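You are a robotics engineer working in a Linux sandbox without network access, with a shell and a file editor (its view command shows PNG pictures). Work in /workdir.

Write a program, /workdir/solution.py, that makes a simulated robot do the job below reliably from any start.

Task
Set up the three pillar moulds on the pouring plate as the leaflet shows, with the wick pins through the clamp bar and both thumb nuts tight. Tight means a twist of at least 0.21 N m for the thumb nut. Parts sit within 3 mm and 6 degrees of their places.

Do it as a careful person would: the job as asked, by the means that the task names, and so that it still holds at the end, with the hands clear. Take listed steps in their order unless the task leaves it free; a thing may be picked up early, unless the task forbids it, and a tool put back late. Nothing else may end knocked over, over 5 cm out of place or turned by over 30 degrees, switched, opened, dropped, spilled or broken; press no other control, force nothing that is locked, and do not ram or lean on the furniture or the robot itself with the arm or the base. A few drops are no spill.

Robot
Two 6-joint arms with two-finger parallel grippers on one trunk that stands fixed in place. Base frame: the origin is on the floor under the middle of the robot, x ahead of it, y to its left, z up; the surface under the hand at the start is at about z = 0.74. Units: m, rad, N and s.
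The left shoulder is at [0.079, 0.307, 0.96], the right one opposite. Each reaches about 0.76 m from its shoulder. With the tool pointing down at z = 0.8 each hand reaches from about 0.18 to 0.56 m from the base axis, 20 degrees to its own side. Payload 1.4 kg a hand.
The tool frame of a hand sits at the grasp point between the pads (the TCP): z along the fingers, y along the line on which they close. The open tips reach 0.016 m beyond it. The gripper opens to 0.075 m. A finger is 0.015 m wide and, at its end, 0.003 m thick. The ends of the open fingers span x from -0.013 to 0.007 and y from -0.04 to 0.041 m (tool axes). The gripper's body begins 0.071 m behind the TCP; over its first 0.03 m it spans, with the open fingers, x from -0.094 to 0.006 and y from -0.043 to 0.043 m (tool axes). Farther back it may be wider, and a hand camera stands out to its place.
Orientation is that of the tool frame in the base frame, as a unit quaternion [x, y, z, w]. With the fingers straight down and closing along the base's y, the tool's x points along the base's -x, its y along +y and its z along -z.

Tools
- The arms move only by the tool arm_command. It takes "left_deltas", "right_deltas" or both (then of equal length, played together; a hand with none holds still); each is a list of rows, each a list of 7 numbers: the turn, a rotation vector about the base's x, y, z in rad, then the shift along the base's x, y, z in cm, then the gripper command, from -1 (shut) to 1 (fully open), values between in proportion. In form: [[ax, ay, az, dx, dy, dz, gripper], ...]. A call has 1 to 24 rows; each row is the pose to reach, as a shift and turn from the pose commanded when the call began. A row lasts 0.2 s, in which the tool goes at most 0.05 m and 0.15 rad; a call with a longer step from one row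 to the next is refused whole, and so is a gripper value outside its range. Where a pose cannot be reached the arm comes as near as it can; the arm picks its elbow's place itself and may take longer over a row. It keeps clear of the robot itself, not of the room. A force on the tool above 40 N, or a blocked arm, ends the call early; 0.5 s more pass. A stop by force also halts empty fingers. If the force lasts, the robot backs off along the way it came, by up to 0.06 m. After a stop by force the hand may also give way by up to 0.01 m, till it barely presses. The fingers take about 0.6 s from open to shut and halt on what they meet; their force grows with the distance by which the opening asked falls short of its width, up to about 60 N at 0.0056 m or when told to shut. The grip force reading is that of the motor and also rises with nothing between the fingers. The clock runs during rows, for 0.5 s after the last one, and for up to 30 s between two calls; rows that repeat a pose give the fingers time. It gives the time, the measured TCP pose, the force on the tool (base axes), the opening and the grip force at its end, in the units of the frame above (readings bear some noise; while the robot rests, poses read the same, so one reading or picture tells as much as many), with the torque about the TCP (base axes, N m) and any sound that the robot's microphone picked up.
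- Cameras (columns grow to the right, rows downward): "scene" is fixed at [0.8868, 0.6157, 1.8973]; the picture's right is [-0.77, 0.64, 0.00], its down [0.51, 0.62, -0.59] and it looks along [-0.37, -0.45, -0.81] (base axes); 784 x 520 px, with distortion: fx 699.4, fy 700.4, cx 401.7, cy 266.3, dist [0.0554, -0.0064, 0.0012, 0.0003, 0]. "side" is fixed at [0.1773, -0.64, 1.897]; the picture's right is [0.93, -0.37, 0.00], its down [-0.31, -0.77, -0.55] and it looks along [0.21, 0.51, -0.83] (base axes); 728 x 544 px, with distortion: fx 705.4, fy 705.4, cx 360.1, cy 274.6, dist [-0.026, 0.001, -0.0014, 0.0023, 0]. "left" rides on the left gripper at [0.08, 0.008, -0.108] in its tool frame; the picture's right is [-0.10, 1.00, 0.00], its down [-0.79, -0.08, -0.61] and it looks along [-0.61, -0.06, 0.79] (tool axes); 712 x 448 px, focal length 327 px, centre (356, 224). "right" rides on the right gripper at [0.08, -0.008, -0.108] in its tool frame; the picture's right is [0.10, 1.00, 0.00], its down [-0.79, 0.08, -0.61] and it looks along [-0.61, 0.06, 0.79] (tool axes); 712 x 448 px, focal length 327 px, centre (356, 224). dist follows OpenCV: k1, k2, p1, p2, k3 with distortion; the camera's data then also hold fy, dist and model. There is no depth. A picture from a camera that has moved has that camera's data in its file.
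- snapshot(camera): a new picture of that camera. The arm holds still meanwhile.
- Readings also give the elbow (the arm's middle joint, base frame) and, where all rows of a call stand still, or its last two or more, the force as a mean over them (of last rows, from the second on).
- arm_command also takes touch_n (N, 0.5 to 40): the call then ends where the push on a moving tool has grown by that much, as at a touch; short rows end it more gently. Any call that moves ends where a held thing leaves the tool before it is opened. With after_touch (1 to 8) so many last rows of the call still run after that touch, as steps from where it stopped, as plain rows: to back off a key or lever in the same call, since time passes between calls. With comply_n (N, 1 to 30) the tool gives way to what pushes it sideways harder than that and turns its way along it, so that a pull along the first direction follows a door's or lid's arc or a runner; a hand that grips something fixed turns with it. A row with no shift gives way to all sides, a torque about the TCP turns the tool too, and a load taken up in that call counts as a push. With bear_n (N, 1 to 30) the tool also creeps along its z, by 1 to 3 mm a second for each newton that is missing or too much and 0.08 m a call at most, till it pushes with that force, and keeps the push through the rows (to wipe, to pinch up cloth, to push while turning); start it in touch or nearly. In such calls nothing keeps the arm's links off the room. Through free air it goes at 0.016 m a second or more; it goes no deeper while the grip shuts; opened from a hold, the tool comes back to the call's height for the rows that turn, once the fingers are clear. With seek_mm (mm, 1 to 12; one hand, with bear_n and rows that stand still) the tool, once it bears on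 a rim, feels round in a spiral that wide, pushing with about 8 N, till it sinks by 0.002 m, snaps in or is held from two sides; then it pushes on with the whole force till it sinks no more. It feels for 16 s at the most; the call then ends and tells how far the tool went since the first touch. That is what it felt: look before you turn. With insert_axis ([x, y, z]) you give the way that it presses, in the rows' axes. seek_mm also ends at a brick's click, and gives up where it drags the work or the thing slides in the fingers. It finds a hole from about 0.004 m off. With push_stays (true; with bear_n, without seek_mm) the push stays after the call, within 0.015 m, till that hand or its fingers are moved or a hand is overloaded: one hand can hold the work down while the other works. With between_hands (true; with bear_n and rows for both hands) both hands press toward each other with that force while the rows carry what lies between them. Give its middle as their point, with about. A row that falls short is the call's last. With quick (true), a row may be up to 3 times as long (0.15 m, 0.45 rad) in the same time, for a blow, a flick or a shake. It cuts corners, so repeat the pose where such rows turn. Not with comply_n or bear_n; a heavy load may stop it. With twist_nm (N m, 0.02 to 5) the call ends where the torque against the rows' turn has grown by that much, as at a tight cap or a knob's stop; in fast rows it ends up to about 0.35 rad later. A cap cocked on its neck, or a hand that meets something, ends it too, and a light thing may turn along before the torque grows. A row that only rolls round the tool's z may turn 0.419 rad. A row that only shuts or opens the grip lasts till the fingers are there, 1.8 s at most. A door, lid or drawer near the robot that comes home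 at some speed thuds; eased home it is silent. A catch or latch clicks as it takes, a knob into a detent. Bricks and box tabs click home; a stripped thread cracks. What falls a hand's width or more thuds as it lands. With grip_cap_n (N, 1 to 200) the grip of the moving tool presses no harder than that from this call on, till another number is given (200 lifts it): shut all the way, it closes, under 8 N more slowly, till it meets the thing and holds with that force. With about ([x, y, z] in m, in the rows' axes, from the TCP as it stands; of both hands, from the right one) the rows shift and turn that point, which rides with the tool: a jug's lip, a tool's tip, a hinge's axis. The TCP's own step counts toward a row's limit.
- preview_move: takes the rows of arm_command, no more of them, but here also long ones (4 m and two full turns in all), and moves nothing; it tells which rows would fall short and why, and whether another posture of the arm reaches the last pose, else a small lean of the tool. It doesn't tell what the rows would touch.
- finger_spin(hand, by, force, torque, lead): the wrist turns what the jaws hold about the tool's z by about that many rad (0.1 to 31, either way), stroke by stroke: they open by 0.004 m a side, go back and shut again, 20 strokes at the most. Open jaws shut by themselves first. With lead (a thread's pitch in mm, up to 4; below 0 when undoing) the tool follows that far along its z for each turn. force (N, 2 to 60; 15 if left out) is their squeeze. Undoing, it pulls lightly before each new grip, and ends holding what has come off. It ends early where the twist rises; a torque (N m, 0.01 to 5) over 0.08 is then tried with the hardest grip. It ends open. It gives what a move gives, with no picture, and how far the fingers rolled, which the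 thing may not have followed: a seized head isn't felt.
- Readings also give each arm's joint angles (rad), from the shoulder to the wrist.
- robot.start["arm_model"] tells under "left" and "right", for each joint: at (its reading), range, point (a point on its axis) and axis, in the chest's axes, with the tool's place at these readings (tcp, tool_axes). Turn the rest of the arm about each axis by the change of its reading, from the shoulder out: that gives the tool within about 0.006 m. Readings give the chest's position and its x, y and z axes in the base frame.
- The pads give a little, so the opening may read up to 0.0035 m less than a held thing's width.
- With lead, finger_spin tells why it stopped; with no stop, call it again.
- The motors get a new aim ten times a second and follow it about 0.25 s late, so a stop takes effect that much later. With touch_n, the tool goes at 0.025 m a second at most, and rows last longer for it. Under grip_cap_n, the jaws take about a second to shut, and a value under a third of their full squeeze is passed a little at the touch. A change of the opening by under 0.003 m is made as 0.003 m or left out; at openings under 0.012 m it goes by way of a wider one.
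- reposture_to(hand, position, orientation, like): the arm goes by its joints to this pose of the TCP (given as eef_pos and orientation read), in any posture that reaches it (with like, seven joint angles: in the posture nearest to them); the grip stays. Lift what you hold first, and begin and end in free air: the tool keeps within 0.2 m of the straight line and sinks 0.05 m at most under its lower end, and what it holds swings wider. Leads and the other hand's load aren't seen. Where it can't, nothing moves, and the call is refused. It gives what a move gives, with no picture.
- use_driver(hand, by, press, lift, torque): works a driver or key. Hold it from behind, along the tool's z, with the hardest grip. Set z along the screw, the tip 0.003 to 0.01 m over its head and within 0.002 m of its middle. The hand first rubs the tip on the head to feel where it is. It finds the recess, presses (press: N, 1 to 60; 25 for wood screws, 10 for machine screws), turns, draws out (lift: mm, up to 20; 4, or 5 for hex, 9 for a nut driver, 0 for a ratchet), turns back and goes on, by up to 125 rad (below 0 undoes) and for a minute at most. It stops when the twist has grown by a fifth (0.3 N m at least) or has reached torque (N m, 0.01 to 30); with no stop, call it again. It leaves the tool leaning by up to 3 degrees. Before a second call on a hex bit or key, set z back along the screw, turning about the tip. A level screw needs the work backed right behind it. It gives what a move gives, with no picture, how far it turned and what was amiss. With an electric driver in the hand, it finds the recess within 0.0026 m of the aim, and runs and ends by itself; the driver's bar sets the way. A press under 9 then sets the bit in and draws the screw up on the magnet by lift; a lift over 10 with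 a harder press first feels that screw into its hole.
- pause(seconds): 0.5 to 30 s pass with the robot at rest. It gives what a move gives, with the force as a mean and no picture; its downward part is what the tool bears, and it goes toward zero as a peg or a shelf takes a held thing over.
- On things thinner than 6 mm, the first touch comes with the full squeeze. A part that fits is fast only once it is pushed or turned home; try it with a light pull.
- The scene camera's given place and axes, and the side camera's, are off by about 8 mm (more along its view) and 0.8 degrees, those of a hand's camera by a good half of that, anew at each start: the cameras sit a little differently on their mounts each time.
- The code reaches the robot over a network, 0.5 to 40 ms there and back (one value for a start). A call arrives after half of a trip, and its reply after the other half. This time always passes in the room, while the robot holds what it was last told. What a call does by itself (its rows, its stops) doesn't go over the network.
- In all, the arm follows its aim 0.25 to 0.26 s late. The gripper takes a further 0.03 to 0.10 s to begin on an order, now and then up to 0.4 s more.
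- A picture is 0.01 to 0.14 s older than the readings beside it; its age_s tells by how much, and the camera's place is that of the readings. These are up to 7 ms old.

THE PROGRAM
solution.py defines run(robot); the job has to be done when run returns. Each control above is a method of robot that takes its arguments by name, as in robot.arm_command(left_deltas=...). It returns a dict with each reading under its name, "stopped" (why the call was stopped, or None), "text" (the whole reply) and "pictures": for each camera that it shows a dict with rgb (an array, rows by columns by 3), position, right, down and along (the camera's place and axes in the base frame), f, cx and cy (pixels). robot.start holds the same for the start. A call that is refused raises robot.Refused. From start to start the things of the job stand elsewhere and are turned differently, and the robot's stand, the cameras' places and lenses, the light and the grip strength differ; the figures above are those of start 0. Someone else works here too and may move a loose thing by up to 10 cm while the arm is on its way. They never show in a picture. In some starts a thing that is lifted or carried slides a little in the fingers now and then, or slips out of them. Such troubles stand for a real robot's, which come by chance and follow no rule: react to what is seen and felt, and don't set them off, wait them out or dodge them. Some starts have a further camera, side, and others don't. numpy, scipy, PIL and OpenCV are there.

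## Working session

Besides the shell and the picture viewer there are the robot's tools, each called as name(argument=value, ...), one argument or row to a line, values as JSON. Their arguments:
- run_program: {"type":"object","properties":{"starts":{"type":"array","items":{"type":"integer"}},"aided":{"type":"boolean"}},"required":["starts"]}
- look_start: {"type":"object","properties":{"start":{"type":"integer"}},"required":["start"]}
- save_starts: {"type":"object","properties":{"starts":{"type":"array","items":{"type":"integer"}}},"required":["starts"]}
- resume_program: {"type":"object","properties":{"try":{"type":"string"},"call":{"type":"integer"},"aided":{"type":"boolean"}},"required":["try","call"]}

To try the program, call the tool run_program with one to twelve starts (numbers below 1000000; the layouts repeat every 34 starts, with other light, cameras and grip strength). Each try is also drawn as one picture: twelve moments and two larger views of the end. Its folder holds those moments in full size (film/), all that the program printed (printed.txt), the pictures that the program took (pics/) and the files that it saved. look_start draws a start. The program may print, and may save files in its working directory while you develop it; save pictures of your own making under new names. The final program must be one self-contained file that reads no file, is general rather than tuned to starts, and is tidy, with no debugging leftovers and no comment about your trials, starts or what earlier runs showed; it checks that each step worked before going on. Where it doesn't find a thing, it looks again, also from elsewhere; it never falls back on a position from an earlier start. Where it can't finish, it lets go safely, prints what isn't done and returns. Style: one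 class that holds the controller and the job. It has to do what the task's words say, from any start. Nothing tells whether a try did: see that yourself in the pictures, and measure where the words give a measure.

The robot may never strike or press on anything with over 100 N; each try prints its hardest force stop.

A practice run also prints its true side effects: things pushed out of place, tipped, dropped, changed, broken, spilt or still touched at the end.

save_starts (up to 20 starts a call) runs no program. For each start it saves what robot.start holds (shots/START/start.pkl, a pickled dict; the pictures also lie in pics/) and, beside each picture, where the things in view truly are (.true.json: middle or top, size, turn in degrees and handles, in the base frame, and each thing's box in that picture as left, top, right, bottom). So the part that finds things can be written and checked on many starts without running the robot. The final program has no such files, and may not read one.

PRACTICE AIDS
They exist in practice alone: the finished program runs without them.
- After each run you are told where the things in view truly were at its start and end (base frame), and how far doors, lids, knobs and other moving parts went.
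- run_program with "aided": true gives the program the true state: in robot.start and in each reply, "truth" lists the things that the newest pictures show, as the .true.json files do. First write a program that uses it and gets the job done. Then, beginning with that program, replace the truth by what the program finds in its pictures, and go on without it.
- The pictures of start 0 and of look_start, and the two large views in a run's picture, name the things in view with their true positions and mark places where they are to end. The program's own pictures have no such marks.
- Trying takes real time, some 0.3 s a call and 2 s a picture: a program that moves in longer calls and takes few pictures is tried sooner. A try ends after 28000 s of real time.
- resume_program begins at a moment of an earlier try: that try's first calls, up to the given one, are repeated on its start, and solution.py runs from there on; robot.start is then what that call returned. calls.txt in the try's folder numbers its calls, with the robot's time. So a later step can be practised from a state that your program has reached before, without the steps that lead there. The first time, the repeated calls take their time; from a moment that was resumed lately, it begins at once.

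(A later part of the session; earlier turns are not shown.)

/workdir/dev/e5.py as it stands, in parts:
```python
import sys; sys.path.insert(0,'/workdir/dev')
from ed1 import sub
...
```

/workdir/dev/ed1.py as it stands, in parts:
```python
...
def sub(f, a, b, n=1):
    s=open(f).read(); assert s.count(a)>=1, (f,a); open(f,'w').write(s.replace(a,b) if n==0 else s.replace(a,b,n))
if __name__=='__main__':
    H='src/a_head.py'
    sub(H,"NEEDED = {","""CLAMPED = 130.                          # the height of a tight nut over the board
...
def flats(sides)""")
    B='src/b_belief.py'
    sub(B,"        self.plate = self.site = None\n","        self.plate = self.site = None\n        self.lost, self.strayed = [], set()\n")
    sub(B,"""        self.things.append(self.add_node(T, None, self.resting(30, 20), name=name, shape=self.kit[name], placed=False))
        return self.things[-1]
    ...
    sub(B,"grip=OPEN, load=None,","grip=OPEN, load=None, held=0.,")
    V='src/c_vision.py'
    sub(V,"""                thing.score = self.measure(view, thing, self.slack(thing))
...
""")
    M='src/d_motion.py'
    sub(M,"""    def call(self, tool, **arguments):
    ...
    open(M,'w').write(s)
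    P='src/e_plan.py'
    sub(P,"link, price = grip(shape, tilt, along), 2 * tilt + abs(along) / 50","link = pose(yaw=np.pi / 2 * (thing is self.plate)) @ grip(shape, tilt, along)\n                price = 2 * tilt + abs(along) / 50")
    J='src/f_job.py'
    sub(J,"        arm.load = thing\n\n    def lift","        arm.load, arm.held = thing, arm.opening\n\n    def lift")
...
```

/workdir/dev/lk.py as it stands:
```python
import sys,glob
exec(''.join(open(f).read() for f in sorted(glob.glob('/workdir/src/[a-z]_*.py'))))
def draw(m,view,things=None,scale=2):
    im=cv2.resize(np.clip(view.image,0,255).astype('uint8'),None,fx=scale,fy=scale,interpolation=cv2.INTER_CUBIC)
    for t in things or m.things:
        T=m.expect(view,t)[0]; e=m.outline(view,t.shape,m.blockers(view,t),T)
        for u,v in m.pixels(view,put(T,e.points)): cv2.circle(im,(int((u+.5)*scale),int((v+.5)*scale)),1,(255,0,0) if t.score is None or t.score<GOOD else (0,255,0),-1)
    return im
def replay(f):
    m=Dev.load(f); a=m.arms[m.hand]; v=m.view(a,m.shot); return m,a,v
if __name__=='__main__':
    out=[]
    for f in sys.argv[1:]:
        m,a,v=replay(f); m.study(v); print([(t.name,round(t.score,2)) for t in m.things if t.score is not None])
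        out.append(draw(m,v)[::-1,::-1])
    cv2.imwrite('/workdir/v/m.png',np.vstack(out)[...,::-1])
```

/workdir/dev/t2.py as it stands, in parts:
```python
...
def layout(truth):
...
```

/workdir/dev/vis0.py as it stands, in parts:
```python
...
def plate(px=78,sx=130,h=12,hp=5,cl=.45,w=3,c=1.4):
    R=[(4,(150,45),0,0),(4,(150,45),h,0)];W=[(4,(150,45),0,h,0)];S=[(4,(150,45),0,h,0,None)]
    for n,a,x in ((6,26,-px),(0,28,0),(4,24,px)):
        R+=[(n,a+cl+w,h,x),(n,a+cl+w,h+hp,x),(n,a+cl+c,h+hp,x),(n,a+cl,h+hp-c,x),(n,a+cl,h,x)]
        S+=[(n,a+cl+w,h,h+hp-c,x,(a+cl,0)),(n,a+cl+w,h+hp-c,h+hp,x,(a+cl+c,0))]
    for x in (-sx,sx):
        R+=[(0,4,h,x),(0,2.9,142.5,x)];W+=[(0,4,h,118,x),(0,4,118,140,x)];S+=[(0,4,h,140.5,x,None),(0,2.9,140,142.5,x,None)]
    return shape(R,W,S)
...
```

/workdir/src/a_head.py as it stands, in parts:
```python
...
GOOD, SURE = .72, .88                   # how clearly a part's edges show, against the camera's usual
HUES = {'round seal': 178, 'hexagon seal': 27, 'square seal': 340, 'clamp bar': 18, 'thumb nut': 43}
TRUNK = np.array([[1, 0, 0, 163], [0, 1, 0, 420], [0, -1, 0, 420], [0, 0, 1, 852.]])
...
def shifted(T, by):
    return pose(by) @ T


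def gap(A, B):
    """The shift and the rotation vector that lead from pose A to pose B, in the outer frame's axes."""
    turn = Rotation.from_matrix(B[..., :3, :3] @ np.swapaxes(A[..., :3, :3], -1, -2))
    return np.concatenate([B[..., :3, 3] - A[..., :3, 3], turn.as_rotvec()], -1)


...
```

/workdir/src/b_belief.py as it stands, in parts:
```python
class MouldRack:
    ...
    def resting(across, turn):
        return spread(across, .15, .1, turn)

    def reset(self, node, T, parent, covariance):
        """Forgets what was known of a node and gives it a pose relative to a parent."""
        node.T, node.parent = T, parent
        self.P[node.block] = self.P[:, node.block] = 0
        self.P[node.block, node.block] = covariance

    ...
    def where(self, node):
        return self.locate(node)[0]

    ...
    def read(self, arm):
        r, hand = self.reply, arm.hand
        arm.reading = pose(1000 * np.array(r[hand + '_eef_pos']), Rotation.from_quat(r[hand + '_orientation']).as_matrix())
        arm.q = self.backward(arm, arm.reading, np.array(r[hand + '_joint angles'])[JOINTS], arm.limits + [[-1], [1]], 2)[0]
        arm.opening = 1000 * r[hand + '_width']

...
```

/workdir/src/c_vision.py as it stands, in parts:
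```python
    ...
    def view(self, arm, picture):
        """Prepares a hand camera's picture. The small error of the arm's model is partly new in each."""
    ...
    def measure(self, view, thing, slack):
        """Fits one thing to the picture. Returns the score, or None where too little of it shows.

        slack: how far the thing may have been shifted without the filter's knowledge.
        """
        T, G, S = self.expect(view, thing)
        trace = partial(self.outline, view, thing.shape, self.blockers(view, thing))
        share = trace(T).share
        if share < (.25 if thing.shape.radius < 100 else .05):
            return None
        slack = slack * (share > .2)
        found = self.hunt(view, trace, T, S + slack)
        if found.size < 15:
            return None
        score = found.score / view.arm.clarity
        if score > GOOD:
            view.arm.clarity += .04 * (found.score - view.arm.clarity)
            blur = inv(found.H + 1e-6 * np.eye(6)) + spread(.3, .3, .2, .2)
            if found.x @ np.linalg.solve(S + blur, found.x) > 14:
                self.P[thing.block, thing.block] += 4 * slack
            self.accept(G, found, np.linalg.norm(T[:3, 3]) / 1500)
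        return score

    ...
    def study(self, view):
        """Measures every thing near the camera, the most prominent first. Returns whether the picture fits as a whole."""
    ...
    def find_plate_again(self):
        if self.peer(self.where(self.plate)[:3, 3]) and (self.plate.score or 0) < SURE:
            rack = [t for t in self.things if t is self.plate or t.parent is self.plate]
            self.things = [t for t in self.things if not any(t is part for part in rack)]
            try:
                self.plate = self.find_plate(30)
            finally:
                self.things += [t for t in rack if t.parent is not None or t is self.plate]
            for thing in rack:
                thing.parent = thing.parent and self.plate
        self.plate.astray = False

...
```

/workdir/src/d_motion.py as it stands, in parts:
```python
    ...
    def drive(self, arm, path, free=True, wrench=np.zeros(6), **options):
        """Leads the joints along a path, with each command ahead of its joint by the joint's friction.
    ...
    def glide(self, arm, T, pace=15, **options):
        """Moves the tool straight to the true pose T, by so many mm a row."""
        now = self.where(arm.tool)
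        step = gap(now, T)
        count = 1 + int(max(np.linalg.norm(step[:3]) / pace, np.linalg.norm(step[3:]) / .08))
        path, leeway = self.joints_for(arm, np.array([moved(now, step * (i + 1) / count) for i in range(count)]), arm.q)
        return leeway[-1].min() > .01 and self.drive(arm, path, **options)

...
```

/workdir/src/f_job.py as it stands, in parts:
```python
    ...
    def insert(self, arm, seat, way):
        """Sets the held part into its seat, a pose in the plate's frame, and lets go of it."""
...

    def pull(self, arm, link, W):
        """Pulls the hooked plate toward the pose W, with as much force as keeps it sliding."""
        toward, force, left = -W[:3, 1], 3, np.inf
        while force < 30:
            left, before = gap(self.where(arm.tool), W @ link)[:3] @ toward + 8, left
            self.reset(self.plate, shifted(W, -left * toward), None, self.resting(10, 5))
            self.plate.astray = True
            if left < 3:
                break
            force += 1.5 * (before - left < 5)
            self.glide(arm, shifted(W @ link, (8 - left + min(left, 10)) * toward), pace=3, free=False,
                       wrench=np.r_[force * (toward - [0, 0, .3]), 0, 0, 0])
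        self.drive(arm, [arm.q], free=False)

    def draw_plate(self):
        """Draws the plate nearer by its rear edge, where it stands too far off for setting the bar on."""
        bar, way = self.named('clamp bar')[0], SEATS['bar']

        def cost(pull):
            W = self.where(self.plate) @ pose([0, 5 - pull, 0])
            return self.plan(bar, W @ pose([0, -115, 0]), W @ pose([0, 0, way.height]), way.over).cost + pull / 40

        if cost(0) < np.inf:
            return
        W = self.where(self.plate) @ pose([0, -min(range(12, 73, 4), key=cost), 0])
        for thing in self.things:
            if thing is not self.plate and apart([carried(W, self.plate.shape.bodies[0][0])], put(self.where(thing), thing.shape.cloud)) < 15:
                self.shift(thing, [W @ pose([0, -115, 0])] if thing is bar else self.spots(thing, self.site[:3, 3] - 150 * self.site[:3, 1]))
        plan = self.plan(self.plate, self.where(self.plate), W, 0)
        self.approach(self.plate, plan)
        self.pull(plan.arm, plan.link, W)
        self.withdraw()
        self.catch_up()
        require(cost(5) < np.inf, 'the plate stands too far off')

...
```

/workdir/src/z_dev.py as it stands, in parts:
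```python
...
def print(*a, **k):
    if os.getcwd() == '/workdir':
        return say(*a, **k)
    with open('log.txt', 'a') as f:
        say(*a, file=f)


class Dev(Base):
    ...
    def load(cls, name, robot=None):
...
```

```bash
cd /workdir; cat > dev/pl.py <<'E'
import sys; sys.path.insert(0,'/workdir/dev')
from lk import *
out=[]
for f in sys.argv[2:]:
    m,a,v=replay(f); m.study(v); ts=[t for t in m.things if sys.argv[1] in t.name]
    im=draw(m,v,ts,2)[::-1,::-1]; raw=draw(m,v,[Record()][:0] or None,2)[::-1,::-1] if 0 else cv2.resize(np.clip(v.image,0,255).astype('uint8'),None,fx=2,fy=2,interpolation=cv2.INTER_CUBIC)[::-1,::-1]
    out.append(np.hstack([raw[:620,330:1100],im[:620,330:1100]]))
cv2.imwrite('/workdir/v/m.png',np.vstack(out)[...,::-1])
E
python3 dev/pl.py plate runs/041_start0/lk_46.pkl; grep finds runs/043_start15/log.txt | head -8 | cut -c1-420
```

```text
  look 46 left t=101.2 [-0.2 -0.7  0.2] [ 0.  0. -0.] ppl0.72 hse0.94 sse0.99 wpi1.03 0.3  slid [ 0.1  0.  -0.1] [-0.  0.  0.]
  finds [('plate', 0.68, [562.0, 191.0]), ('plate', 0.68, [562.0, 191.0])] 4
  finds [('clamp bar', 0.75, [419.0, 205.0]), ('clamp bar', 0.75, [419.0, 205.0]), ('hexagon seal', 0.72, [529.0, 426.0]), ('hexagon seal', 0.72, [529.0, 426.0]), ('clamp bar', 0.58, [423.0, 255.0]), ('clamp bar', 0.57, [422.0, 240.0]), ('clamp bar', 0.56, [424.0, 267.0]), ('clamp bar', 0.54, [416.0, 171.0]), ('clamp bar', 0.53, [416.0, 168.0])] 9
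  finds [('square tube', 0.71, [497.0, -31.0]), ('wick pin', 0.52, [629.0, 351.0])] 11
  finds [('hexagon tube', 0.54, [600.0, 7.0])] 12
  finds [('round tube', 0.74, [592.0, -39.0]), ('collar', 0.7, [452.0, -123.0]), ('collar', 0.7, [452.0, -123.0]), ('thumb nut', 0.69, [592.0, -130.0]), ('wick pin', 0.51, [560.0, -40.0])] 13
  finds [] 14
  finds [('thumb nut', 0.68, [523.0, -124.0]), ('thumb nut', 0.66, [523.0, -124.0])] 16
  finds [('collar', 0.71, [387.0, -117.0]), ('collar', 0.71, [387.0, -117.0])] 17
```

View /workdir/v/m.png

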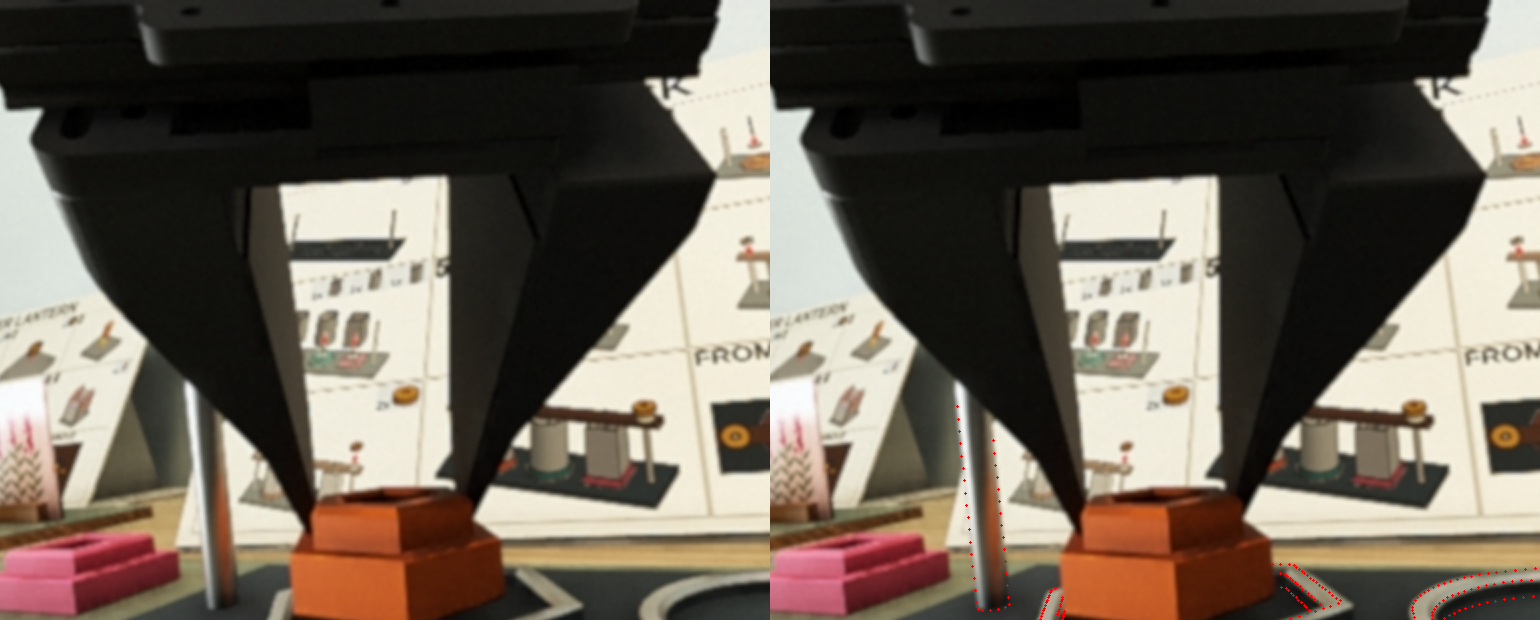

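```bash
cd /workdir; cat > dev/fs.py <<'E'
import glob,re,json,sys,ast,numpy as np,collections
sys.path.insert(0,'dev'); from t2 import layout
NM = lambda n: n.replace(' mould', '').replace('pouring ', '').replace('nylon ', '')
T=collections.defaultdict(list); F=collections.defaultdict(list)
for f in sorted(glob.glob('runs/0[34]*_start*/log.txt')):
    k=int(f.split('start')[1].split('/')[0]); tr=sum((json.load(open(g))['things'] for g in glob.glob(f'shots/{k%34}/pics/*.true.json')),[])
    L=[(NM(n),X[:2,3]) for n,X in layout(tr)]
    txt=open(f).read().split('STEP 1 ')[0]; best=[]
    for l in re.findall(r'finds (\[.*\])',txt):
        seen=set()
        for n,s,p in ast.literal_eval(l):
            ok=any(n==m and np.linalg.norm(q-p)<(45 if n=='clamp bar' else 28) for m,q in L)
            key=(n,round(p[0]/15),round(p[1]/15))
            if key in seen or (n=='clamp bar' and n in seen): continue
            seen|={key,n}; best.append((n,s,ok))
    if not best: continue
    med=np.median([s for n,s,ok in best if ok])
    for n,s,ok in best: (T if ok else F)[n].append((round(s/med,2),s))
    print(f[5:16],round(med,2),end='; ')
print()
for n in T: print(n,'true',sorted(T[n])[:4],len(T[n]),'false',sorted(F[n])[::-1][:6])
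E
python3 dev/fs.py
```

```text
033_start0/ 0.67; 033_start12 0.7; 033_start14 0.68; 033_start16 0.64; 033_start23 0.71; 033_start27 0.67; 033_start28 0.63; 033_start3/ 0.7; 033_start33 0.66; 033_start5/ 0.66; 033_start6/ 0.71; 033_start9/ 0.67; 040_start0/ 0.68; 040_start1/ 0.7; 040_start10 0.7; 040_start12 0.71; 040_start14 0.68; 040_start17 0.69; 040_start20 0.71; 040_start23 0.7; 040_start28 0.63; 040_start30 0.69; 040_start33 0.67; 040_start6/ 0.7; 041_start0/ 0.68; 041_start10 0.71; 041_start14 0.69; 041_start23 0.7; 042_start10 0.71; 042_start14 0.68; 042_start15 0.72; 043_start14 0.67; 043_start15 0.72; 
plate true [(np.float64(0.76), 0.5), (np.float64(0.81), 0.54), (np.float64(0.81), 0.56), (np.float64(0.82), 0.55)] 36 false []
clamp bar true [(np.float64(0.99), 0.65), (np.float64(1.0), 0.71), (np.float64(1.01), 0.68), (np.float64(1.01), 0.71)] 31 false [(np.float64(1.08), 0.69), (np.float64(1.06), 0.73)]
hexagon seal true [(np.float64(0.84), 0.56), (np.float64(0.85), 0.58), (np.float64(0.87), 0.59), (np.float64(0.92), 0.58)] 33 false []
wick pin true [(np.float64(0.74), 0.52), (np.float64(0.75), 0.53), (np.float64(0.77), 0.54), (np.float64(0.79), 0.52)] 104 false [(np.float64(0.84), 0.54), (np.float64(0.81), 0.54), (np.float64(0.76), 0.54), (np.float64(0.74), 0.52), (np.float64(0.73), 0.52), (np.float64(0.73), 0.51)]
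round seal true [(np.float64(0.88), 0.6), (np.float64(0.88), 0.6), (np.float64(0.9), 0.6), (np.float64(0.9), 0.6)] 33 false []
square seal true [(np.float64(0.76), 0.54), (np.float64(0.79), 0.55), (np.float64(0.81), 0.57), (np.float64(0.84), 0.57)] 33 false []
thumb nut true [(np.float64(0.83), 0.59), (np.float64(0.87), 0.61), (np.float64(0.88), 0.59), (np.float64(0.88), 0.6)] 66 false [(np.float64(0.81), 0.54)]
round tube true [(np.float64(0.73), 0.52), (np.float64(0.97), 0.67), (np.float64(0.97), 0.67), (np.float64(0.99), 0.68)] 34 false [(np.float64(0.8), 0.56), (np.float64(0.79), 0.53), (np.float64(0.76), 0.54), (np.float64(0.76), 0.51), (np.float64(0.76), 0.51), (np.float64(0.74), 0.52)]
square tube true [(np.float64(0.96), 0.66), (np.float64(0.99), 0.66), (np.float64(0.99), 0.66), (np.float64(0.99), 0.71)] 34 false [(np.float64(0.75), 0.53), (np.float64(0.73), 0.51), (np.float64(0.71), 0.5)]
collar true [(np.float64(0.93), 0.65), (np.float64(0.96), 0.67), (np.float64(0.96), 0.68), (np.float64(0.96), 0.68)] 66 false [(np.float64(0.83), 0.58), (np.float64(0.82), 0.58), (np.float64(0.81), 0.57), (np.float64(0.81), 0.54), (np.float64(0.8), 0.56), (np.float64(0.8), 0.56)]
hexagon tube true [(np.float64(0.87), 0.58), (np.float64(0.9), 0.59), (np.float64(0.93), 0.62), (np.float64(0.93), 0.65)] 32 false [(np.float64(0.81), 0.54), (np.float64(0.8), 0.57), (np.float64(0.8), 0.56), (np.float64(0.8), 0.56), (np.float64(0.8), 0.56), (np.float64(0.8), 0.55)]
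```

```bash
cd /workdir; cat > dev/e6.py <<'E'
import sys; sys.path.insert(0,'/workdir/dev')
from ed1 import sub
H='src/a_head.py'; P='src/e_plan.py'; J='src/f_job.py'; B='src/b_belief.py'; V='src/c_vision.py'; M='src/d_motion.py'
s=open(J).read(); i=s.index("    def pull(self"); j=s.index("    def draw_plate")
s=s[:i]+'''    def pull(self, arm, link, W):
        """Pulls the hooked plate to the pose W, harder each time, with a force square to the fingers so that they stay down."""
        toward = -W[:3, 1]
        goal = shifted(W @ link, 8 * toward)
        try:
            for force in np.arange(6, 20, 1.5):
                self.glide(arm, goal, pace=4, free=False, wrench=np.r_[force * goal[:3, 0], 0, 0, 0])
                if gap(self.where(arm.tool), goal)[:3] @ toward < 5:
                    break
        finally:
            self.reset(self.plate, shifted(W, gap(goal, self.where(arm.tool))[:3] * [1, 1, 0]), None, self.resting(10, 5))
            self.plate.astray = True
        self.drive(arm, [arm.q], free=False)

'''+s[j:]
open(J,'w').write(s)
sub(V,"        score = found.score / view.arm.clarity\n","        score = found.score / view.arm.clarity + FAINT * (thing is self.plate)\n")
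sub(V,"(self.plate.score or 0) < SURE:","(self.plate.score or 0) < SURE + FAINT:")
sub(H,"HUES = {","FAINT = .1                              # by how much the dark plate's edges show less\nHUES = {")
E
python3 dev/e6.py; dev/mk.sh dev/x2.py
```

```text
(no output)
```

run_program(
  starts=[14,15,10,1,28,12,2,7,18,24],
  aided=true,
)

```text
start 14: the program ran to its end; ended at 1187 s after 752 calls; force stops 0; side effects: none; picture: runs/044_start14/film.png
truly, at the start (base frame, m): pouring plate middle [0.563, 0.041, 0.822], turned -91.0 degrees; hexagon seal middle [0.507, 0.272, 0.761], turned -91.0 degrees; wick pin middle [0.608, 0.361, 0.805], turned -91.0 degrees; hexagon mould tube middle [0.398, -0.186, 0.793], turned -91.0 degrees; round seal middle [0.407, 0.274, 0.761], turned -91.0 degrees; wick pin middle [0.508, 0.362, 0.805], turned -91.0 degrees; round mould tube middle [0.598, -0.189, 0.793], turned -91.0 degrees; square seal middle [0.607, 0.271, 0.761], turned -91.0 degrees; wick pin middle [0.408, 0.364, 0.805], turned -91.0 degrees; square mould tube middle [0.498, -0.187, 0.793], turned -91.0 degrees; clamp bar middle [0.413, 0.044, 0.757], turned -91.0 degrees; nylon collar middle [0.397, -0.276, 0.755], turned -91.0 degrees; nylon collar middle [0.462, -0.277, 0.755], turned -91.0 degrees; thumb nut middle [0.532, -0.278, 0.758], turned -91.0 degrees; thumb nut middle [0.602, -0.279, 0.758], turned -91.0 degrees; pillar mould work board middle [0.503, 0.042, 0.745], turned -91.0 degrees
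truly, at the end (base frame, m): pouring plate middle [0.518, 0.042, 0.822], turned -90.0 degrees; hexagon seal middle [0.517, 0.12, 0.773], turned -91.0 degrees; wick pin middle [0.517, 0.043, 0.829], turned -130.0 degrees; hexagon mould tube middle [0.517, 0.12, 0.817], turned -30.0 degrees; round seal middle [0.517, 0.043, 0.773], turned -111.0 degrees; wick pin middle [0.517, 0.12, 0.829], turned -73.0 degrees; round mould tube middle [0.518, 0.043, 0.817], turned -69.0 degrees; square seal middle [0.518, -0.036, 0.773], turned -90.0 degrees; wick pin middle [0.518, -0.036, 0.829], turned -125.0 degrees; square mould tube middle [0.518, -0.036, 0.817], turned -90.0 degrees; clamp bar middle [0.518, 0.043, 0.866], turned -90.0 degrees; nylon collar middle [0.518, -0.087, 0.876], turned -54.0 degrees; nylon collar middle [0.518, 0.172, 0.876], turned -39.0 degrees; thumb nut middle [0.517, 0.172, 0.888], turned -57.0 degrees; thumb nut middle [0.518, -0.088, 0.888], turned -40.0 degrees
TROUBLE 161 the wick pin does not sit in its place
TROUBLE 302 the clamp bar slipped out of the fingers
TROUBLE 382 the collar does not go home

start 15: the program ran to its end; ended at 1058 s after 642 calls; force stops 0; side effects: none; picture: runs/044_start15/film.png
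truly, at the start (base frame, m): pouring plate middle [0.565, 0.198, 0.822], turned -93.0 degrees; hexagon seal middle [0.515, 0.431, 0.761], turned -93.0 degrees; wick pin middle [0.619, 0.516, 0.805], turned -93.0 degrees; hexagon mould tube middle [0.395, -0.024, 0.793], turned -93.0 degrees; round seal middle [0.415, 0.435, 0.761], turned -93.0 degrees; wick pin middle [0.519, 0.521, 0.805], turned -93.0 degrees; round mould tube middle [0.594, -0.033, 0.793], turned -93.0 degrees; square seal middle [0.615, 0.426, 0.761], turned -93.0 degrees; wick pin middle [0.419, 0.525, 0.805], turned -93.0 degrees; square mould tube middle [0.494, -0.029, 0.793], turned -93.0 degrees; clamp bar middle [0.415, 0.205, 0.757], turned -93.0 degrees; nylon collar middle [0.39, -0.114, 0.755], turned -93.0 degrees; nylon collar middle [0.455, -0.117, 0.755], turned -93.0 degrees; thumb nut middle [0.525, -0.12, 0.758], turned -93.0 degrees; thumb nut middle [0.595, -0.124, 0.758], turned -93.0 degrees; pillar mould work board middle [0.505, 0.201, 0.745], turned -93.0 degrees
truly, at the end (base frame, m): pouring plate middle [0.5, 0.201, 0.822], turned -93.0 degrees; hexagon seal middle [0.505, 0.279, 0.773], turned -93.0 degrees; wick pin middle [0.497, 0.123, 0.829], turned -129.0 degrees; hexagon mould tube middle [0.505, 0.279, 0.817], turned -94.0 degrees; round seal middle [0.5, 0.201, 0.773], turned -68.0 degrees; wick pin middle [0.504, 0.279, 0.829], turned -93.0 degrees; round mould tube middle [0.499, 0.201, 0.817], turned -86.0 degrees; square seal middle [0.496, 0.123, 0.773], turned -93.0 degrees; wick pin middle [0.5, 0.201, 0.829], turned -137.0 degrees; square mould tube middle [0.496, 0.122, 0.817], turned -93.0 degrees; clamp bar middle [0.5, 0.2, 0.866],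 turned 87.0 degrees; nylon collar middle [0.493, 0.071, 0.876], turned -77.0 degrees; nylon collar middle [0.507, 0.33, 0.876], turned -40.0 degrees; thumb nut middle [0.507, 0.331, 0.888], turned -145.0 degrees; thumb nut middle [0.494, 0.071, 0.888], turned -34.0 degrees
TROUBLE 39 the left arm was stopped
TROUBLE 263 the clamp bar has to be taken anew
TROUBLE 295 the collar is not where it was

start 10: the program ran to its end; ended at 1150 s after 768 calls; force stops 0; side effects: none; picture: runs/044_start10/film.png
truly, at the start (base frame, m): pouring plate middle [0.557, 0.148, 0.822], turned -93.0 degrees; hexagon seal middle [0.508, 0.38, 0.761], turned -93.0 degrees; wick pin middle [0.612, 0.466, 0.805], turned -93.0 degrees; hexagon mould tube middle [0.386, -0.074, 0.793], turned -93.0 degrees; round seal middle [0.408, 0.385, 0.761], turned -93.0 degrees; wick pin middle [0.512, 0.47, 0.805], turned -93.0 degrees; round mould tube middle [0.586, -0.084, 0.793], turned -93.0 degrees; square seal middle [0.608, 0.376, 0.761], turned -93.0 degrees; wick pin middle [0.412, 0.475, 0.805], turned -93.0 degrees; square mould tube middle [0.486, -0.079, 0.793], turned -93.0 degrees; clamp bar middle [0.407, 0.155, 0.757], turned -93.0 degrees; nylon collar middle [0.382, -0.164, 0.755], turned -93.0 degrees; nylon collar middle [0.446, -0.167, 0.755], turned -93.0 degrees; thumb nut middle [0.516, -0.171, 0.758], turned -93.0 degrees; thumb nut middle [0.586, -0.174, 0.758], turned -93.0 degrees; pillar mould work board middle [0.497, 0.151, 0.745], turned -93.0 degrees
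truly, at the end (base frame, m): pouring plate middle [0.501, 0.15, 0.822], turned -92.0 degrees; hexagon seal middle [0.503, 0.227, 0.773], turned -92.0 degrees; wick pin middle [0.501, 0.15, 0.829], turned -127.0 degrees; hexagon mould tube middle [0.503, 0.227, 0.817], turned -33.0 degrees; round seal middle [0.501, 0.149, 0.773], turned 151.0 degrees; wick pin middle [0.503, 0.227, 0.829], turned -160.0 degrees; round mould tube middle [0.5, 0.149, 0.817], turned -75.0 degrees; square seal middle [0.499, 0.071, 0.773], turned -92.0 degrees; wick pin middle [0.498, 0.072, 0.829], turned -160.0 degrees; square mould tube middle [0.499, 0.071, 0.817], turned -92.0 degrees; clamp bar middle [0.501, 0.15, 0.866], turned -92.0 degrees; nylon collar middle [0.498, 0.02, 0.876], turned -77.0 degrees; nylon collar middle [0.506, 0.279, 0.877], turned -46.0 degrees; thumb nut middle [0.505, 0.28, 0.888], turned -25.0 degrees; thumb nut middle [0.497, 0.02, 0.888], turned -63.0 degrees
TROUBLE 324 the clamp bar does not go home
TROUBLE 357 the clamp bar does not go home
TROUBLE 388 the clamp bar does not go home

start 1: the program ran to its end; ended at 996 s after 635 calls; force stops 0; side effects: none; picture: runs/044_start1/film.png
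truly, at the start (base frame, m): pouring plate middle [0.558, 0.18, 0.822], turned -90.0 degrees; hexagon seal middle [0.498, 0.41, 0.761], turned -90.0 degrees; wick pin middle [0.598, 0.5, 0.805], turned -90.0 degrees; hexagon mould tube middle [0.398, -0.05, 0.793], turned -90.0 degrees; round seal middle [0.398, 0.41, 0.761], turned -90.0 degrees; wick pin middle [0.498, 0.5, 0.805], turned -90.0 degrees; round mould tube middle [0.598, -0.05, 0.793], turned -90.0 degrees; square seal middle [0.598, 0.41, 0.761], turned -90.0 degrees; wick pin middle [0.398, 0.5, 0.805], turned -90.0 degrees; square mould tube middle [0.498, -0.05, 0.793], turned -90.0 degrees; clamp bar middle [0.408, 0.18, 0.757], turned -90.0 degrees; nylon collar middle [0.398, -0.14, 0.755], turned -90.0 degrees; nylon collar middle [0.463, -0.14, 0.755], turned -90.0 degrees; thumb nut middle [0.533, -0.14, 0.758], turned -90.0 degrees; thumb nut middle [0.603, -0.14, 0.758], turned -90.0 degrees; pillar mould work board middle [0.498, 0.18, 0.745], turned -90.0 degrees
truly, at the end (base frame, m): pouring plate middle [0.523, 0.18, 0.822], turned -90.0 degrees; hexagon seal middle [0.523, 0.258, 0.773], turned -89.0 degrees; wick pin middle [0.523, 0.18, 0.829], turned -130.0 degrees; hexagon mould tube middle [0.523, 0.258, 0.817], turned -90.0 degrees; round seal middle [0.523, 0.18, 0.773], turned -41.0 degrees; wick pin middle [0.523, 0.259, 0.829], turned -167.0 degrees; round mould tube middle [0.523, 0.18, 0.817], turned -70.0 degrees; square seal middle [0.524, 0.102, 0.773], turned -90.0 degrees; wick pin middle [0.523, 0.102, 0.829], turned -139.0 degrees; square mould tube middle [0.524, 0.101, 0.817], turned -90.0 degrees; clamp bar middle [0.523, 0.179, 0.866], turned -90.0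 degrees; nylon collar middle [0.524, 0.05, 0.876], turned -73.0 degrees; nylon collar middle [0.522, 0.31, 0.877], turned -45.0 degrees; thumb nut middle [0.522, 0.31, 0.889], turned -18.0 degrees; thumb nut middle [0.524, 0.05, 0.888], turned -64.0 degrees
TROUBLE 42 the left arm was stopped
TROUBLE 167 the wick pin does not sit in its place

start 28: the program ran to its end; ended at 346 s after 165 calls; force stops 0; side effects: none; picture: runs/044_start28/film.png
truly, at the start (base frame, m): pouring plate middle [0.508, 0.08, 0.822], turned -90.0 degrees; hexagon seal middle [0.448, 0.31, 0.761], turned -90.0 degrees; wick pin middle [0.548, 0.4, 0.805], turned -90.0 degrees; hexagon mould tube middle [0.348, -0.15, 0.793], turned -90.0 degrees; round seal middle [0.348, 0.31, 0.761], turned -90.0 degrees; wick pin middle [0.448, 0.4, 0.805], turned -90.0 degrees; round mould tube middle [0.548, -0.15, 0.793], turned -90.0 degrees; square seal middle [0.548, 0.31, 0.761], turned -90.0 degrees; wick pin middle [0.348, 0.4, 0.805], turned -90.0 degrees; square mould tube middle [0.448, -0.15, 0.793], turned -90.0 degrees; clamp bar middle [0.358, 0.08, 0.757], turned -90.0 degrees; nylon collar middle [0.348, -0.24, 0.755], turned -90.0 degrees; nylon collar middle [0.413, -0.24, 0.755], turned -90.0 degrees; thumb nut middle [0.483, -0.24, 0.758], turned -90.0 degrees; thumb nut middle [0.553, -0.24, 0.758], turned -90.0 degrees; lavender pane middle [0.603, 0.57, 0.807], turned -90.0 degrees
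truly, at the end (base frame, m): pouring plate middle [0.508, 0.08, 0.822], turned -90.0 degrees; hexagon seal middle [0.508, 0.158, 0.773], turned -150.0 degrees; wick pin middle [0.548, 0.4, 0.805], turned -90.0 degrees; hexagon mould tube middle [0.348, -0.15, 0.793], turned -90.0 degrees; round seal middle [0.507, 0.08, 0.773], turned -111.0 degrees; wick pin middle [0.448, 0.4, 0.805], turned -90.0 degrees; round mould tube middle [0.548, -0.15, 0.793], turned -90.0 degrees; square seal middle [0.506, 0.125, 0.79], turned -88.0 degrees; wick pin middle [0.348, 0.4, 0.805], turned -90.0 degrees; square mould tube middle [0.448, -0.15, 0.793], turned -90.0 degrees; clamp bar middle [0.358, 0.08, 0.757], turned -90.0 degrees; nylon collar middle [0.348, -0.24, 0.755], turned -90.0 degrees; nylon collar middle [0.413, -0.24, 0.755], turned -90.0 degrees; thumb nut middle [0.483, -0.24, 0.758], turned -90.0 degrees; thumb nut middle [0.553, -0.24, 0.758], turned -90.0 degrees; lavender pane middle [0.603, 0.57, 0.807], turned -90.0 degrees
TROUBLE 80 the square seal slipped out of the fingers
TROUBLE 164 no square seal is to be seen
TROUBLE 164 no square seal is to be seen
TROUBLE 164 no square seal is to be seen
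TROUBLE 164 no square seal is to be seen
TROUBLE 164 no square seal is to be seen
FAILED square seal at the square pocket no square seal is to be seen

start 12: the program ran to its end; ended at 1034 s after 598 calls; force stops 0; side effects: none; picture: runs/044_start12/film.png
truly, at the start (base frame, m): pouring plate middle [0.41, 0.125, 0.822], turned -91.0 degrees; hexagon seal middle [0.355, 0.356, 0.761], turned -91.0 degrees; wick pin middle [0.456, 0.444, 0.805], turned -91.0 degrees; hexagon mould tube middle [0.246, -0.102, 0.793], turned -91.0 degrees; round seal middle [0.255, 0.357, 0.761], turned -91.0 degrees; wick pin middle [0.356, 0.446, 0.805], turned -91.0 degrees; round mould tube middle [0.446, -0.106, 0.793], turned -91.0 degrees; square seal middle [0.455, 0.354, 0.761], turned -91.0 degrees; wick pin middle [0.256, 0.447, 0.805], turned -91.0 degrees; square mould tube middle [0.346, -0.104, 0.793], turned -91.0 degrees; clamp bar middle [0.307, 0.099, 0.757], turned 91.0 degrees; nylon collar middle [0.245, -0.192, 0.755], turned -91.0 degrees; nylon collar middle [0.31, -0.194, 0.755], turned -91.0 degrees; thumb nut middle [0.38, -0.195, 0.758], turned -91.0 degrees; thumb nut middle [0.45, -0.196, 0.758], turned -91.0 degrees; lavender pane middle [0.503, 0.62, 0.807], turned -90.0 degrees
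truly, at the end (base frame, m): pouring plate middle [0.41, 0.125, 0.822], turned -91.0 degrees; hexagon seal middle [0.412, 0.203, 0.773], turned -152.0 degrees; wick pin middle [0.412, 0.204, 0.829], turned -173.0 degrees; hexagon mould tube middle [0.412, 0.204, 0.817], turned -92.0 degrees; round seal middle [0.409, 0.126, 0.773], turned -156.0 degrees; wick pin middle [0.409, 0.126, 0.829], turned -140.0 degrees; round mould tube middle [0.409, 0.126, 0.817], turned -85.0 degrees; square seal middle [0.408, 0.047, 0.773], turned -92.0 degrees; wick pin middle [0.408, 0.047, 0.829], turned -102.0 degrees; square mould tube middle [0.408, 0.048, 0.817], turned -92.0 degrees; clamp bar middle [0.41, 0.126, 0.866], turned 89.0 degrees; nylon collar middle [0.406, -0.005, 0.876], turned -126.0 degrees; nylon collar middle [0.412, 0.255, 0.876], turned -21.0 degrees; thumb nut middle [0.413, 0.255, 0.888], turned -108.0 degrees; thumb nut middle [0.407, -0.005, 0.888], turned -35.0 degrees; lavender pane middle [0.503, 0.62, 0.807], turned -90.0 degrees
TROUBLE 356 the thumb nut is not where it was

start 2: the program ran to its end; ended at 1036 s after 643 calls; force stops 0; side effects: none; picture: runs/044_start2/film.png
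truly, at the start (base frame, m): pouring plate middle [0.509, 0.18, 0.822], turned -89.0 degrees; hexagon seal middle [0.447, 0.409, 0.761], turned -89.0 degrees; wick pin middle [0.546, 0.5, 0.805], turned -89.0 degrees; hexagon mould tube middle [0.352, -0.052, 0.793], turned -89.0 degrees; round seal middle [0.347, 0.408, 0.761], turned -89.0 degrees; wick pin middle [0.446, 0.499, 0.805], turned -89.0 degrees; round mould tube middle [0.552, -0.05, 0.793], turned -89.0 degrees; square seal middle [0.547, 0.41, 0.761], turned -89.0 degrees; wick pin middle [0.346, 0.498, 0.805], turned -89.0 degrees; square mould tube middle [0.452, -0.051, 0.793], turned -89.0 degrees; clamp bar middle [0.371, 0.216, 0.757], turned 84.0 degrees; nylon collar middle [0.353, -0.142, 0.755], turned -89.0 degrees; nylon collar middle [0.418, -0.141, 0.755], turned -89.0 degrees; thumb nut middle [0.488, -0.14, 0.758], turned -89.0 degrees; thumb nut middle [0.558, -0.14, 0.758], turned -89.0 degrees; pillar mould work board middle [0.449, 0.179, 0.745], turned -89.0 degrees
truly, at the end (base frame, m): pouring plate middle [0.509, 0.18, 0.822], turned -90.0 degrees; hexagon seal middle [0.509, 0.258, 0.773], turned -149.0 degrees; wick pin middle [0.508, 0.258, 0.829], turned -141.0 degrees; hexagon mould tube middle [0.509, 0.258, 0.817], turned -91.0 degrees; round seal middle [0.508, 0.18, 0.773], turned -177.0 degrees; wick pin middle [0.508, 0.179, 0.829], turned -117.0 degrees; round mould tube middle [0.508, 0.18, 0.817], turned -70.0 degrees; square seal middle [0.509, 0.102, 0.773], turned -90.0 degrees; wick pin middle [0.508, 0.101, 0.829], turned -165.0 degrees; square mould tube middle [0.509, 0.102, 0.817], turned -90.0 degrees; clamp bar middle [0.509, 0.18, 0.866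], turned -90.0 degrees; nylon collar middle [0.509, 0.05, 0.876], turned -65.0 degrees; nylon collar middle [0.508, 0.309, 0.876], turned -39.0 degrees; thumb nut middle [0.508, 0.31, 0.888], turned -56.0 degrees; thumb nut middle [0.509, 0.05, 0.888], turned -94.0 degrees; pillar mould work board middle [0.449, 0.179, 0.745], turned -89.0 degrees
TROUBLE 380 the thumb nut slipped out of the fingers
TROUBLE 397 the way to the plate is blocked

start 7: the program ran to its end; ended at 1031 s after 589 calls; force stops 0; side effects: none; picture: runs/044_start7/film.png
truly, at the start (base frame, m): pouring plate middle [0.458, 0.067, 0.822], turned -91.0 degrees; hexagon seal middle [0.401, 0.298, 0.761], turned -91.0 degrees; wick pin middle [0.503, 0.387, 0.805], turned -91.0 degrees; hexagon mould tube middle [0.295, -0.161, 0.793], turned -91.0 degrees; round seal middle [0.301, 0.299, 0.761], turned -91.0 degrees; wick pin middle [0.403, 0.388, 0.805], turned -91.0 degrees; round mould tube middle [0.495, -0.163, 0.793], turned -91.0 degrees; square seal middle [0.501, 0.297, 0.761], turned -91.0 degrees; wick pin middle [0.303, 0.389, 0.805], turned -91.0 degrees; square mould tube middle [0.395, -0.162, 0.793], turned -91.0 degrees; clamp bar middle [0.308, 0.069, 0.757], turned -91.0 degrees; nylon collar middle [0.294, -0.251, 0.755], turned -91.0 degrees; nylon collar middle [0.359, -0.251, 0.755], turned -91.0 degrees; thumb nut middle [0.429, -0.252, 0.758], turned -91.0 degrees; thumb nut middle [0.499, -0.253, 0.758], turned -91.0 degrees; lavender pane middle [0.553, 0.57, 0.807], turned -90.0 degrees
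truly, at the end (base frame, m): pouring plate middle [0.458, 0.067, 0.822], turned -91.0 degrees; hexagon seal middle [0.46, 0.146, 0.773], turned -152.0 degrees; wick pin middle [0.46, 0.146, 0.829], turned -147.0 degrees; hexagon mould tube middle [0.46, 0.145, 0.817], turned -92.0 degrees; round seal middle [0.458, 0.068, 0.773], turned -37.0 degrees; wick pin middle [0.457, 0.068, 0.829], turned -140.0 degrees; round mould tube middle [0.457, 0.067, 0.817], turned -62.0 degrees; square seal middle [0.457, -0.01, 0.773], turned -92.0 degrees; wick pin middle [0.457, -0.01, 0.829], turned 161.0 degrees; square mould tube middle [0.457, -0.01, 0.817], turned -93.0 degrees; clamp bar middle [0.458, 0.067, 0.866], turned -91.0 degrees; nylon collar middle [0.455, -0.062, 0.876], turned -122.0 degrees; nylon collar middle [0.461, 0.197, 0.876], turned -51.0 degrees; thumb nut middle [0.461, 0.197, 0.888], turned -65.0 degrees; thumb nut middle [0.456, -0.063, 0.888], turned -42.0 degrees; lavender pane middle [0.553, 0.57, 0.807], turned -90.0 degrees

start 18: the program ran to its end; ended at 953 s after 600 calls; force stops 0; side effects: none; picture: runs/044_start18/film.png
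truly, at the start (base frame, m): pouring plate middle [0.51, 0.275, 0.822], turned -89.0 degrees; hexagon seal middle [0.448, 0.504, 0.761], turned -89.0 degrees; wick pin middle [0.547, 0.595, 0.805], turned -89.0 degrees; hexagon mould tube middle [0.352, 0.044, 0.793], turned -89.0 degrees; round seal middle [0.348, 0.504, 0.761], turned -89.0 degrees; wick pin middle [0.447, 0.594, 0.805], turned -89.0 degrees; round mould tube middle [0.552, 0.045, 0.793], turned -89.0 degrees; square seal middle [0.548, 0.505, 0.761], turned -89.0 degrees; wick pin middle [0.347, 0.594, 0.805], turned -89.0 degrees; square mould tube middle [0.452, 0.044, 0.793], turned -89.0 degrees; clamp bar middle [0.365, 0.229, 0.757], turned 60.0 degrees; nylon collar middle [0.353, -0.046, 0.755], turned -89.0 degrees; nylon collar middle [0.418, -0.046, 0.755], turned -89.0 degrees; thumb nut middle [0.488, -0.045, 0.758], turned -89.0 degrees; thumb nut middle [0.558, -0.045, 0.758], turned -89.0 degrees; pillar mould work board middle [0.45, 0.274, 0.745], turned -89.0 degrees
truly, at the end (base frame, m): pouring plate middle [0.51, 0.276, 0.822], turned -89.0 degrees; hexagon seal middle [0.509, 0.354, 0.773], turned -149.0 degrees; wick pin middle [0.509, 0.353, 0.829], turned -100.0 degrees; hexagon mould tube middle [0.509, 0.354, 0.817], turned -90.0 degrees; round seal middle [0.509, 0.276, 0.773], turned 175.0 degrees; wick pin middle [0.509, 0.276, 0.829], turned -131.0 degrees; round mould tube middle [0.51, 0.276, 0.817], turned -56.0 degrees; square seal middle [0.51, 0.197, 0.773], turned -90.0 degrees; wick pin middle [0.51, 0.197, 0.829], turned -92.0 degrees; square mould tube middle [0.51, 0.197, 0.817], turned -90.0 degrees; clamp bar middle [0.51, 0.275, 0.866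], turned 91.0 degrees; nylon collar middle [0.512, 0.146, 0.876], turned -30.0 degrees; nylon collar middle [0.509, 0.405, 0.876], turned -29.0 degrees; thumb nut middle [0.508, 0.406, 0.888], turned -100.0 degrees; thumb nut middle [0.511, 0.146, 0.888], turned -47.0 degrees; pillar mould work board middle [0.45, 0.275, 0.745], turned -89.0 degrees
TROUBLE 327 the thumb nut slipped out of the fingers

start 24: the program ran to its end; ended at 1080 s after 684 calls; force stops 0; side effects: none; picture: runs/044_start24/film.png
truly, at the start (base frame, m): pouring plate middle [0.515, 0.151, 0.822], turned -91.0 degrees; hexagon seal middle [0.461, 0.382, 0.761], turned -91.0 degrees; wick pin middle [0.564, 0.47, 0.805], turned -91.0 degrees; hexagon mould tube middle [0.349, -0.075, 0.793], turned -91.0 degrees; round seal middle [0.361, 0.385, 0.761], turned -91.0 degrees; wick pin middle [0.464, 0.472, 0.805], turned -91.0 degrees; round mould tube middle [0.549, -0.08, 0.793], turned -91.0 degrees; square seal middle [0.561, 0.38, 0.761], turned -91.0 degrees; wick pin middle [0.364, 0.475, 0.805], turned -91.0 degrees; square mould tube middle [0.449, -0.078, 0.793], turned -91.0 degrees; clamp bar middle [0.365, 0.155, 0.757], turned -91.0 degrees; nylon collar middle [0.347, -0.165, 0.755], turned -91.0 degrees; nylon collar middle [0.412, -0.167, 0.755], turned -91.0 degrees; thumb nut middle [0.482, -0.168, 0.758], turned -91.0 degrees; thumb nut middle [0.552, -0.17, 0.758], turned -91.0 degrees; lavender pane middle [0.603, 0.62, 0.807], turned -90.0 degrees
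truly, at the end (base frame, m): pouring plate middle [0.515, 0.151, 0.822], turned -92.0 degrees; hexagon seal middle [0.517, 0.229, 0.773], turned -152.0 degrees; wick pin middle [0.517, 0.229, 0.829], turned -78.0 degrees; hexagon mould tube middle [0.517, 0.229, 0.817], turned -32.0 degrees; round seal middle [0.515, 0.151, 0.773], turned 148.0 degrees; wick pin middle [0.514, 0.151, 0.829], turned -144.0 degrees; round mould tube middle [0.514, 0.151, 0.817], turned -57.0 degrees; square seal middle [0.512, 0.073, 0.773], turned -93.0 degrees; wick pin middle [0.512, 0.073, 0.829], turned -156.0 degrees; square mould tube middle [0.512, 0.072, 0.817], turned -93.0 degrees; clamp bar middle [0.515, 0.151, 0.866], turned -92.0 degrees; nylon collar middle [0.511, 0.02, 0.876], turned -68.0 degrees; nylon collar middle [0.52, 0.281, 0.876], turned -44.0 degrees; thumb nut middle [0.519, 0.281, 0.888], turned -50.0 degrees; thumb nut middle [0.511, 0.021, 0.888], turned -85.0 degrees
TROUBLE 81 the square seal slipped out of the fingers
TROUBLE 190 the hexagon tube is not where it was
```

```bash
cd /workdir; for s in 28 24 2 18 14; do echo == $s; grep -B7 -A5 "slipped out" runs/044_start$s/log.txt | cut -c1-190 | sed 's/the commanded pose is now the measured one//' | head -16; done
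```

```text
== 28
 grasp square seal 1.4 left 20
  look 68 left t=137.2 [-0.3  0.   0.4] [-0.3  0.1 -0.1] ppl0.98 hse1.00 wpi0.93 sse1.01 0.2 
  look 70 left t=139.0 [0.1 0.4 0.5] [ 0.   0.2 -0. ] ppl0.93 wpi0.99 sse1.05 0.1 
  settle True 7 [[0.1, -1.2, 0.7]] sag [-1.  3. -2.  1.  0.  1.] fr [2. 8. 4. 4. 5. 3.]
  jaws 35.0 8.2
  FORGET square seal [501.  74. 893.] 1.0495255996713433
   ! 80 152.7 stopped in row 15 (left hand): the held thing left the tool;  {} [499.  75. 922.] 4.4
 TROUBLE 80 152.7 RuntimeError('the square seal slipped out of the fingers')
  ANCHOR 81
  look 83 left t=156.1 [-0.2  0.8 -0.4] [-0.1  0.1 -0. ] ppl1.02 cba1.15 hse0.73 rse0.84 0.2 
  finds [] 35
  look 85 left t=158.6 [0.7 0.7 0.7] [ 0.  -0.   0.3] ppl0.93 cba1.18 hse0.56 rse0.79 stu0.98 htu1.15 0.2 
  finds [] 36
== 24
 grasp square seal 1.3 left 10
  look 75 left t=148.3 [-0.5  0.1  0.4] [-0.1  0.2  0.1] ppl0.91 hse0.99 sse1.06 wpi1.06 0.2 
  look 77 left t=150.1 [0.2 0.9 0.6] [-0.2  0.1  0.2] ppl0.73 sse1.09 wpi1.01 0.1 
  jaws 34.6 12.3
  look 81 left t=154.8 [-0.1  0.9 -0.1] [-0.2  0.2  0.1] ppl0.86 sse0.68 wpi1.03 0.2  slid [0. 0. 0.] [0. 0. 0.]
  FORGET square seal [557. 383. 772.] 0.6800779497082353
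   ! 81 154.8 stopped in row 4 (left hand): the held thing left the tool;  {} [558. 383. 802.] 23.8
 TROUBLE 81 154.8 RuntimeError('the square seal slipped out of the fingers')
  ANCHOR 82
  look 84 left t=158.6 [0.1 0.5 0.6] [-0.2  0.1 -0. ] ppl0.95 hse0.99 wpi1.17 rse1.00 wpi1.04 0.2 
  finds [('square seal', 0.65, [556.0, 383.0]), ('square seal', 0.65, [556.0, 383.0])] 35
 grasp square seal 1.2 left 10
  look 86 left t=161.7 [ 0.3 -0.5  0.3] [-0.   0.1 -0. ] ppl1.02 hse1.02 wpi1.07 sse1.09 0.2 
== 2
 grasp thumb nut 1.9 right 40
  look 370 right t=541.0 [-0.5 -1.8  0.1] [-0.  -0.   0.1] ppl1.19 stu1.11 tnu1.05 cco0.94 cba1.10 0.1 
  look 372 right t=542.7 [-0.4 -0.1 -0.4] [ 0. -0. -0.] ppl1.20 tnu1.03 cba1.12 0.1 
  settle True 5 [[0.5, 0.8, 0.3]] sag [ 1.  1. -0.  3. -2.  2.] fr [3. 6. 3. 3. 5. 3.]
  jaws 28.8 35.3
  FORGET thumb nut [511.  -1. 899.] 1.0293201227939408
   ! 380 552.4 stopped in row 10 (right hand): the held thing left the tool;  {} [506.  -4. 916.] 0.0
 TROUBLE 380 552.4 RuntimeError('the thumb nut slipped out of the fingers')
  ANCHOR 381
  look 386 left t=567.4 [-0.   0.7  0.1] [ 0.1 -0.   0.1] ppl1.08 stu1.06 cco0.99 cba0.94 0.2 
  finds [('thumb nut', 0.67, [522.0, -31.0]), ('thumb nut', 0.67, [522.0, -31.0])] 66
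 grasp thumb nut 1.6 left 30
  look 388 left t=571.0 [0.3 0.5 0.3] [-0.1  0.1 -0.1] ppl0.97 cco0.87 cba1.08 tnu1.00 0.2 
== 18
STEP 14 thumb nut on the left stud
 grasp thumb nut 1.3 left 20
  look 321 left t=479.3 [-0.2  0.8 -0.2] [0.1 0.  0. ] tnu1.00 tnu0.99 0.1 
  look 323 left t=480.9 [ 0.   0.7 -0.5] [ 0.1  0.  -0. ] tnu1.01 0.1 
  jaws 28.8 37.5
  FORGET thumb nut [488.  54. 893.] 1.007888443161983
   ! 327 488.8 stopped in row 10 (left hand): the held thing left the tool;  {} [488.  54. 910.] 0.0
 TROUBLE 327 488.8 RuntimeError('the thumb nut slipped out of the fingers')
  ANCHOR 328
  look 330 left t=491.5 [-0.3 -0.3 -0.2] [ 0.1  0.1 -0.1] ppl0.99 cba1.02 stu1.07 cco1.00 0.1 
  finds [('thumb nut', 0.69, [474.0, 9.0]), ('thumb nut', 0.69, [474.0, 9.0])] 64
 grasp thumb nut 1.2 left 20
  look 332 left t=494.5 [ 0.   0.5 -0.1] [0.1 0.  0. ] tnu0.98 tnu0.99 0.1 
== 14
STEP 11 clamp bar on
 grasp clamp bar 3.6 left 40
  look 295 left t=454.2 [ 0.8 -0.5 -0.2] [ 0.  -0.   0.1] ppl0.96 cba1.13 htu0.90 0.2 
  look 297 left t=456.1 [ 0.3 -0.1  0.3] [-0.  -0.   0.1] ppl0.93 cba1.11 rtu1.08 htu1.09 0.2 
  jaws 20.8 60.2
  FORGET clamp bar [420.  40. 770.] 1.1147284972814198
   ! 302 461.4 stopped in row 4 (left hand): the held thing left the tool;  {} [421.  75. 788.] 0.0
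 TROUBLE 302 461.4 RuntimeError('the clamp bar slipped out of the fingers')
  ANCHOR 303
  look 305 left t=467.7 [ 0.1  0.6 -0.2] [-0.2 -0.1  0.1] ppl1.14 rtu1.08 stu1.05 htu1.07 0.2 
  finds [('clamp bar', 0.72, [418.0, 41.0]), ('clamp bar', 0.72, [418.0, 41.0]), ('clamp bar', 0.6, [420.0, 74.0]), ('clamp bar', 0.59, [420.0, 95.0]), ('clamp bar', 0.58, [420.0, 100.0]), (
 grasp clamp bar 3.6 left 40
  look 307 left t=474.1 [-0.2 -0.8  0.3] [ 0.1  0.  -0.1] ppl0.98 rtu0.94 htu1.05 cba1.10 0.3 
```

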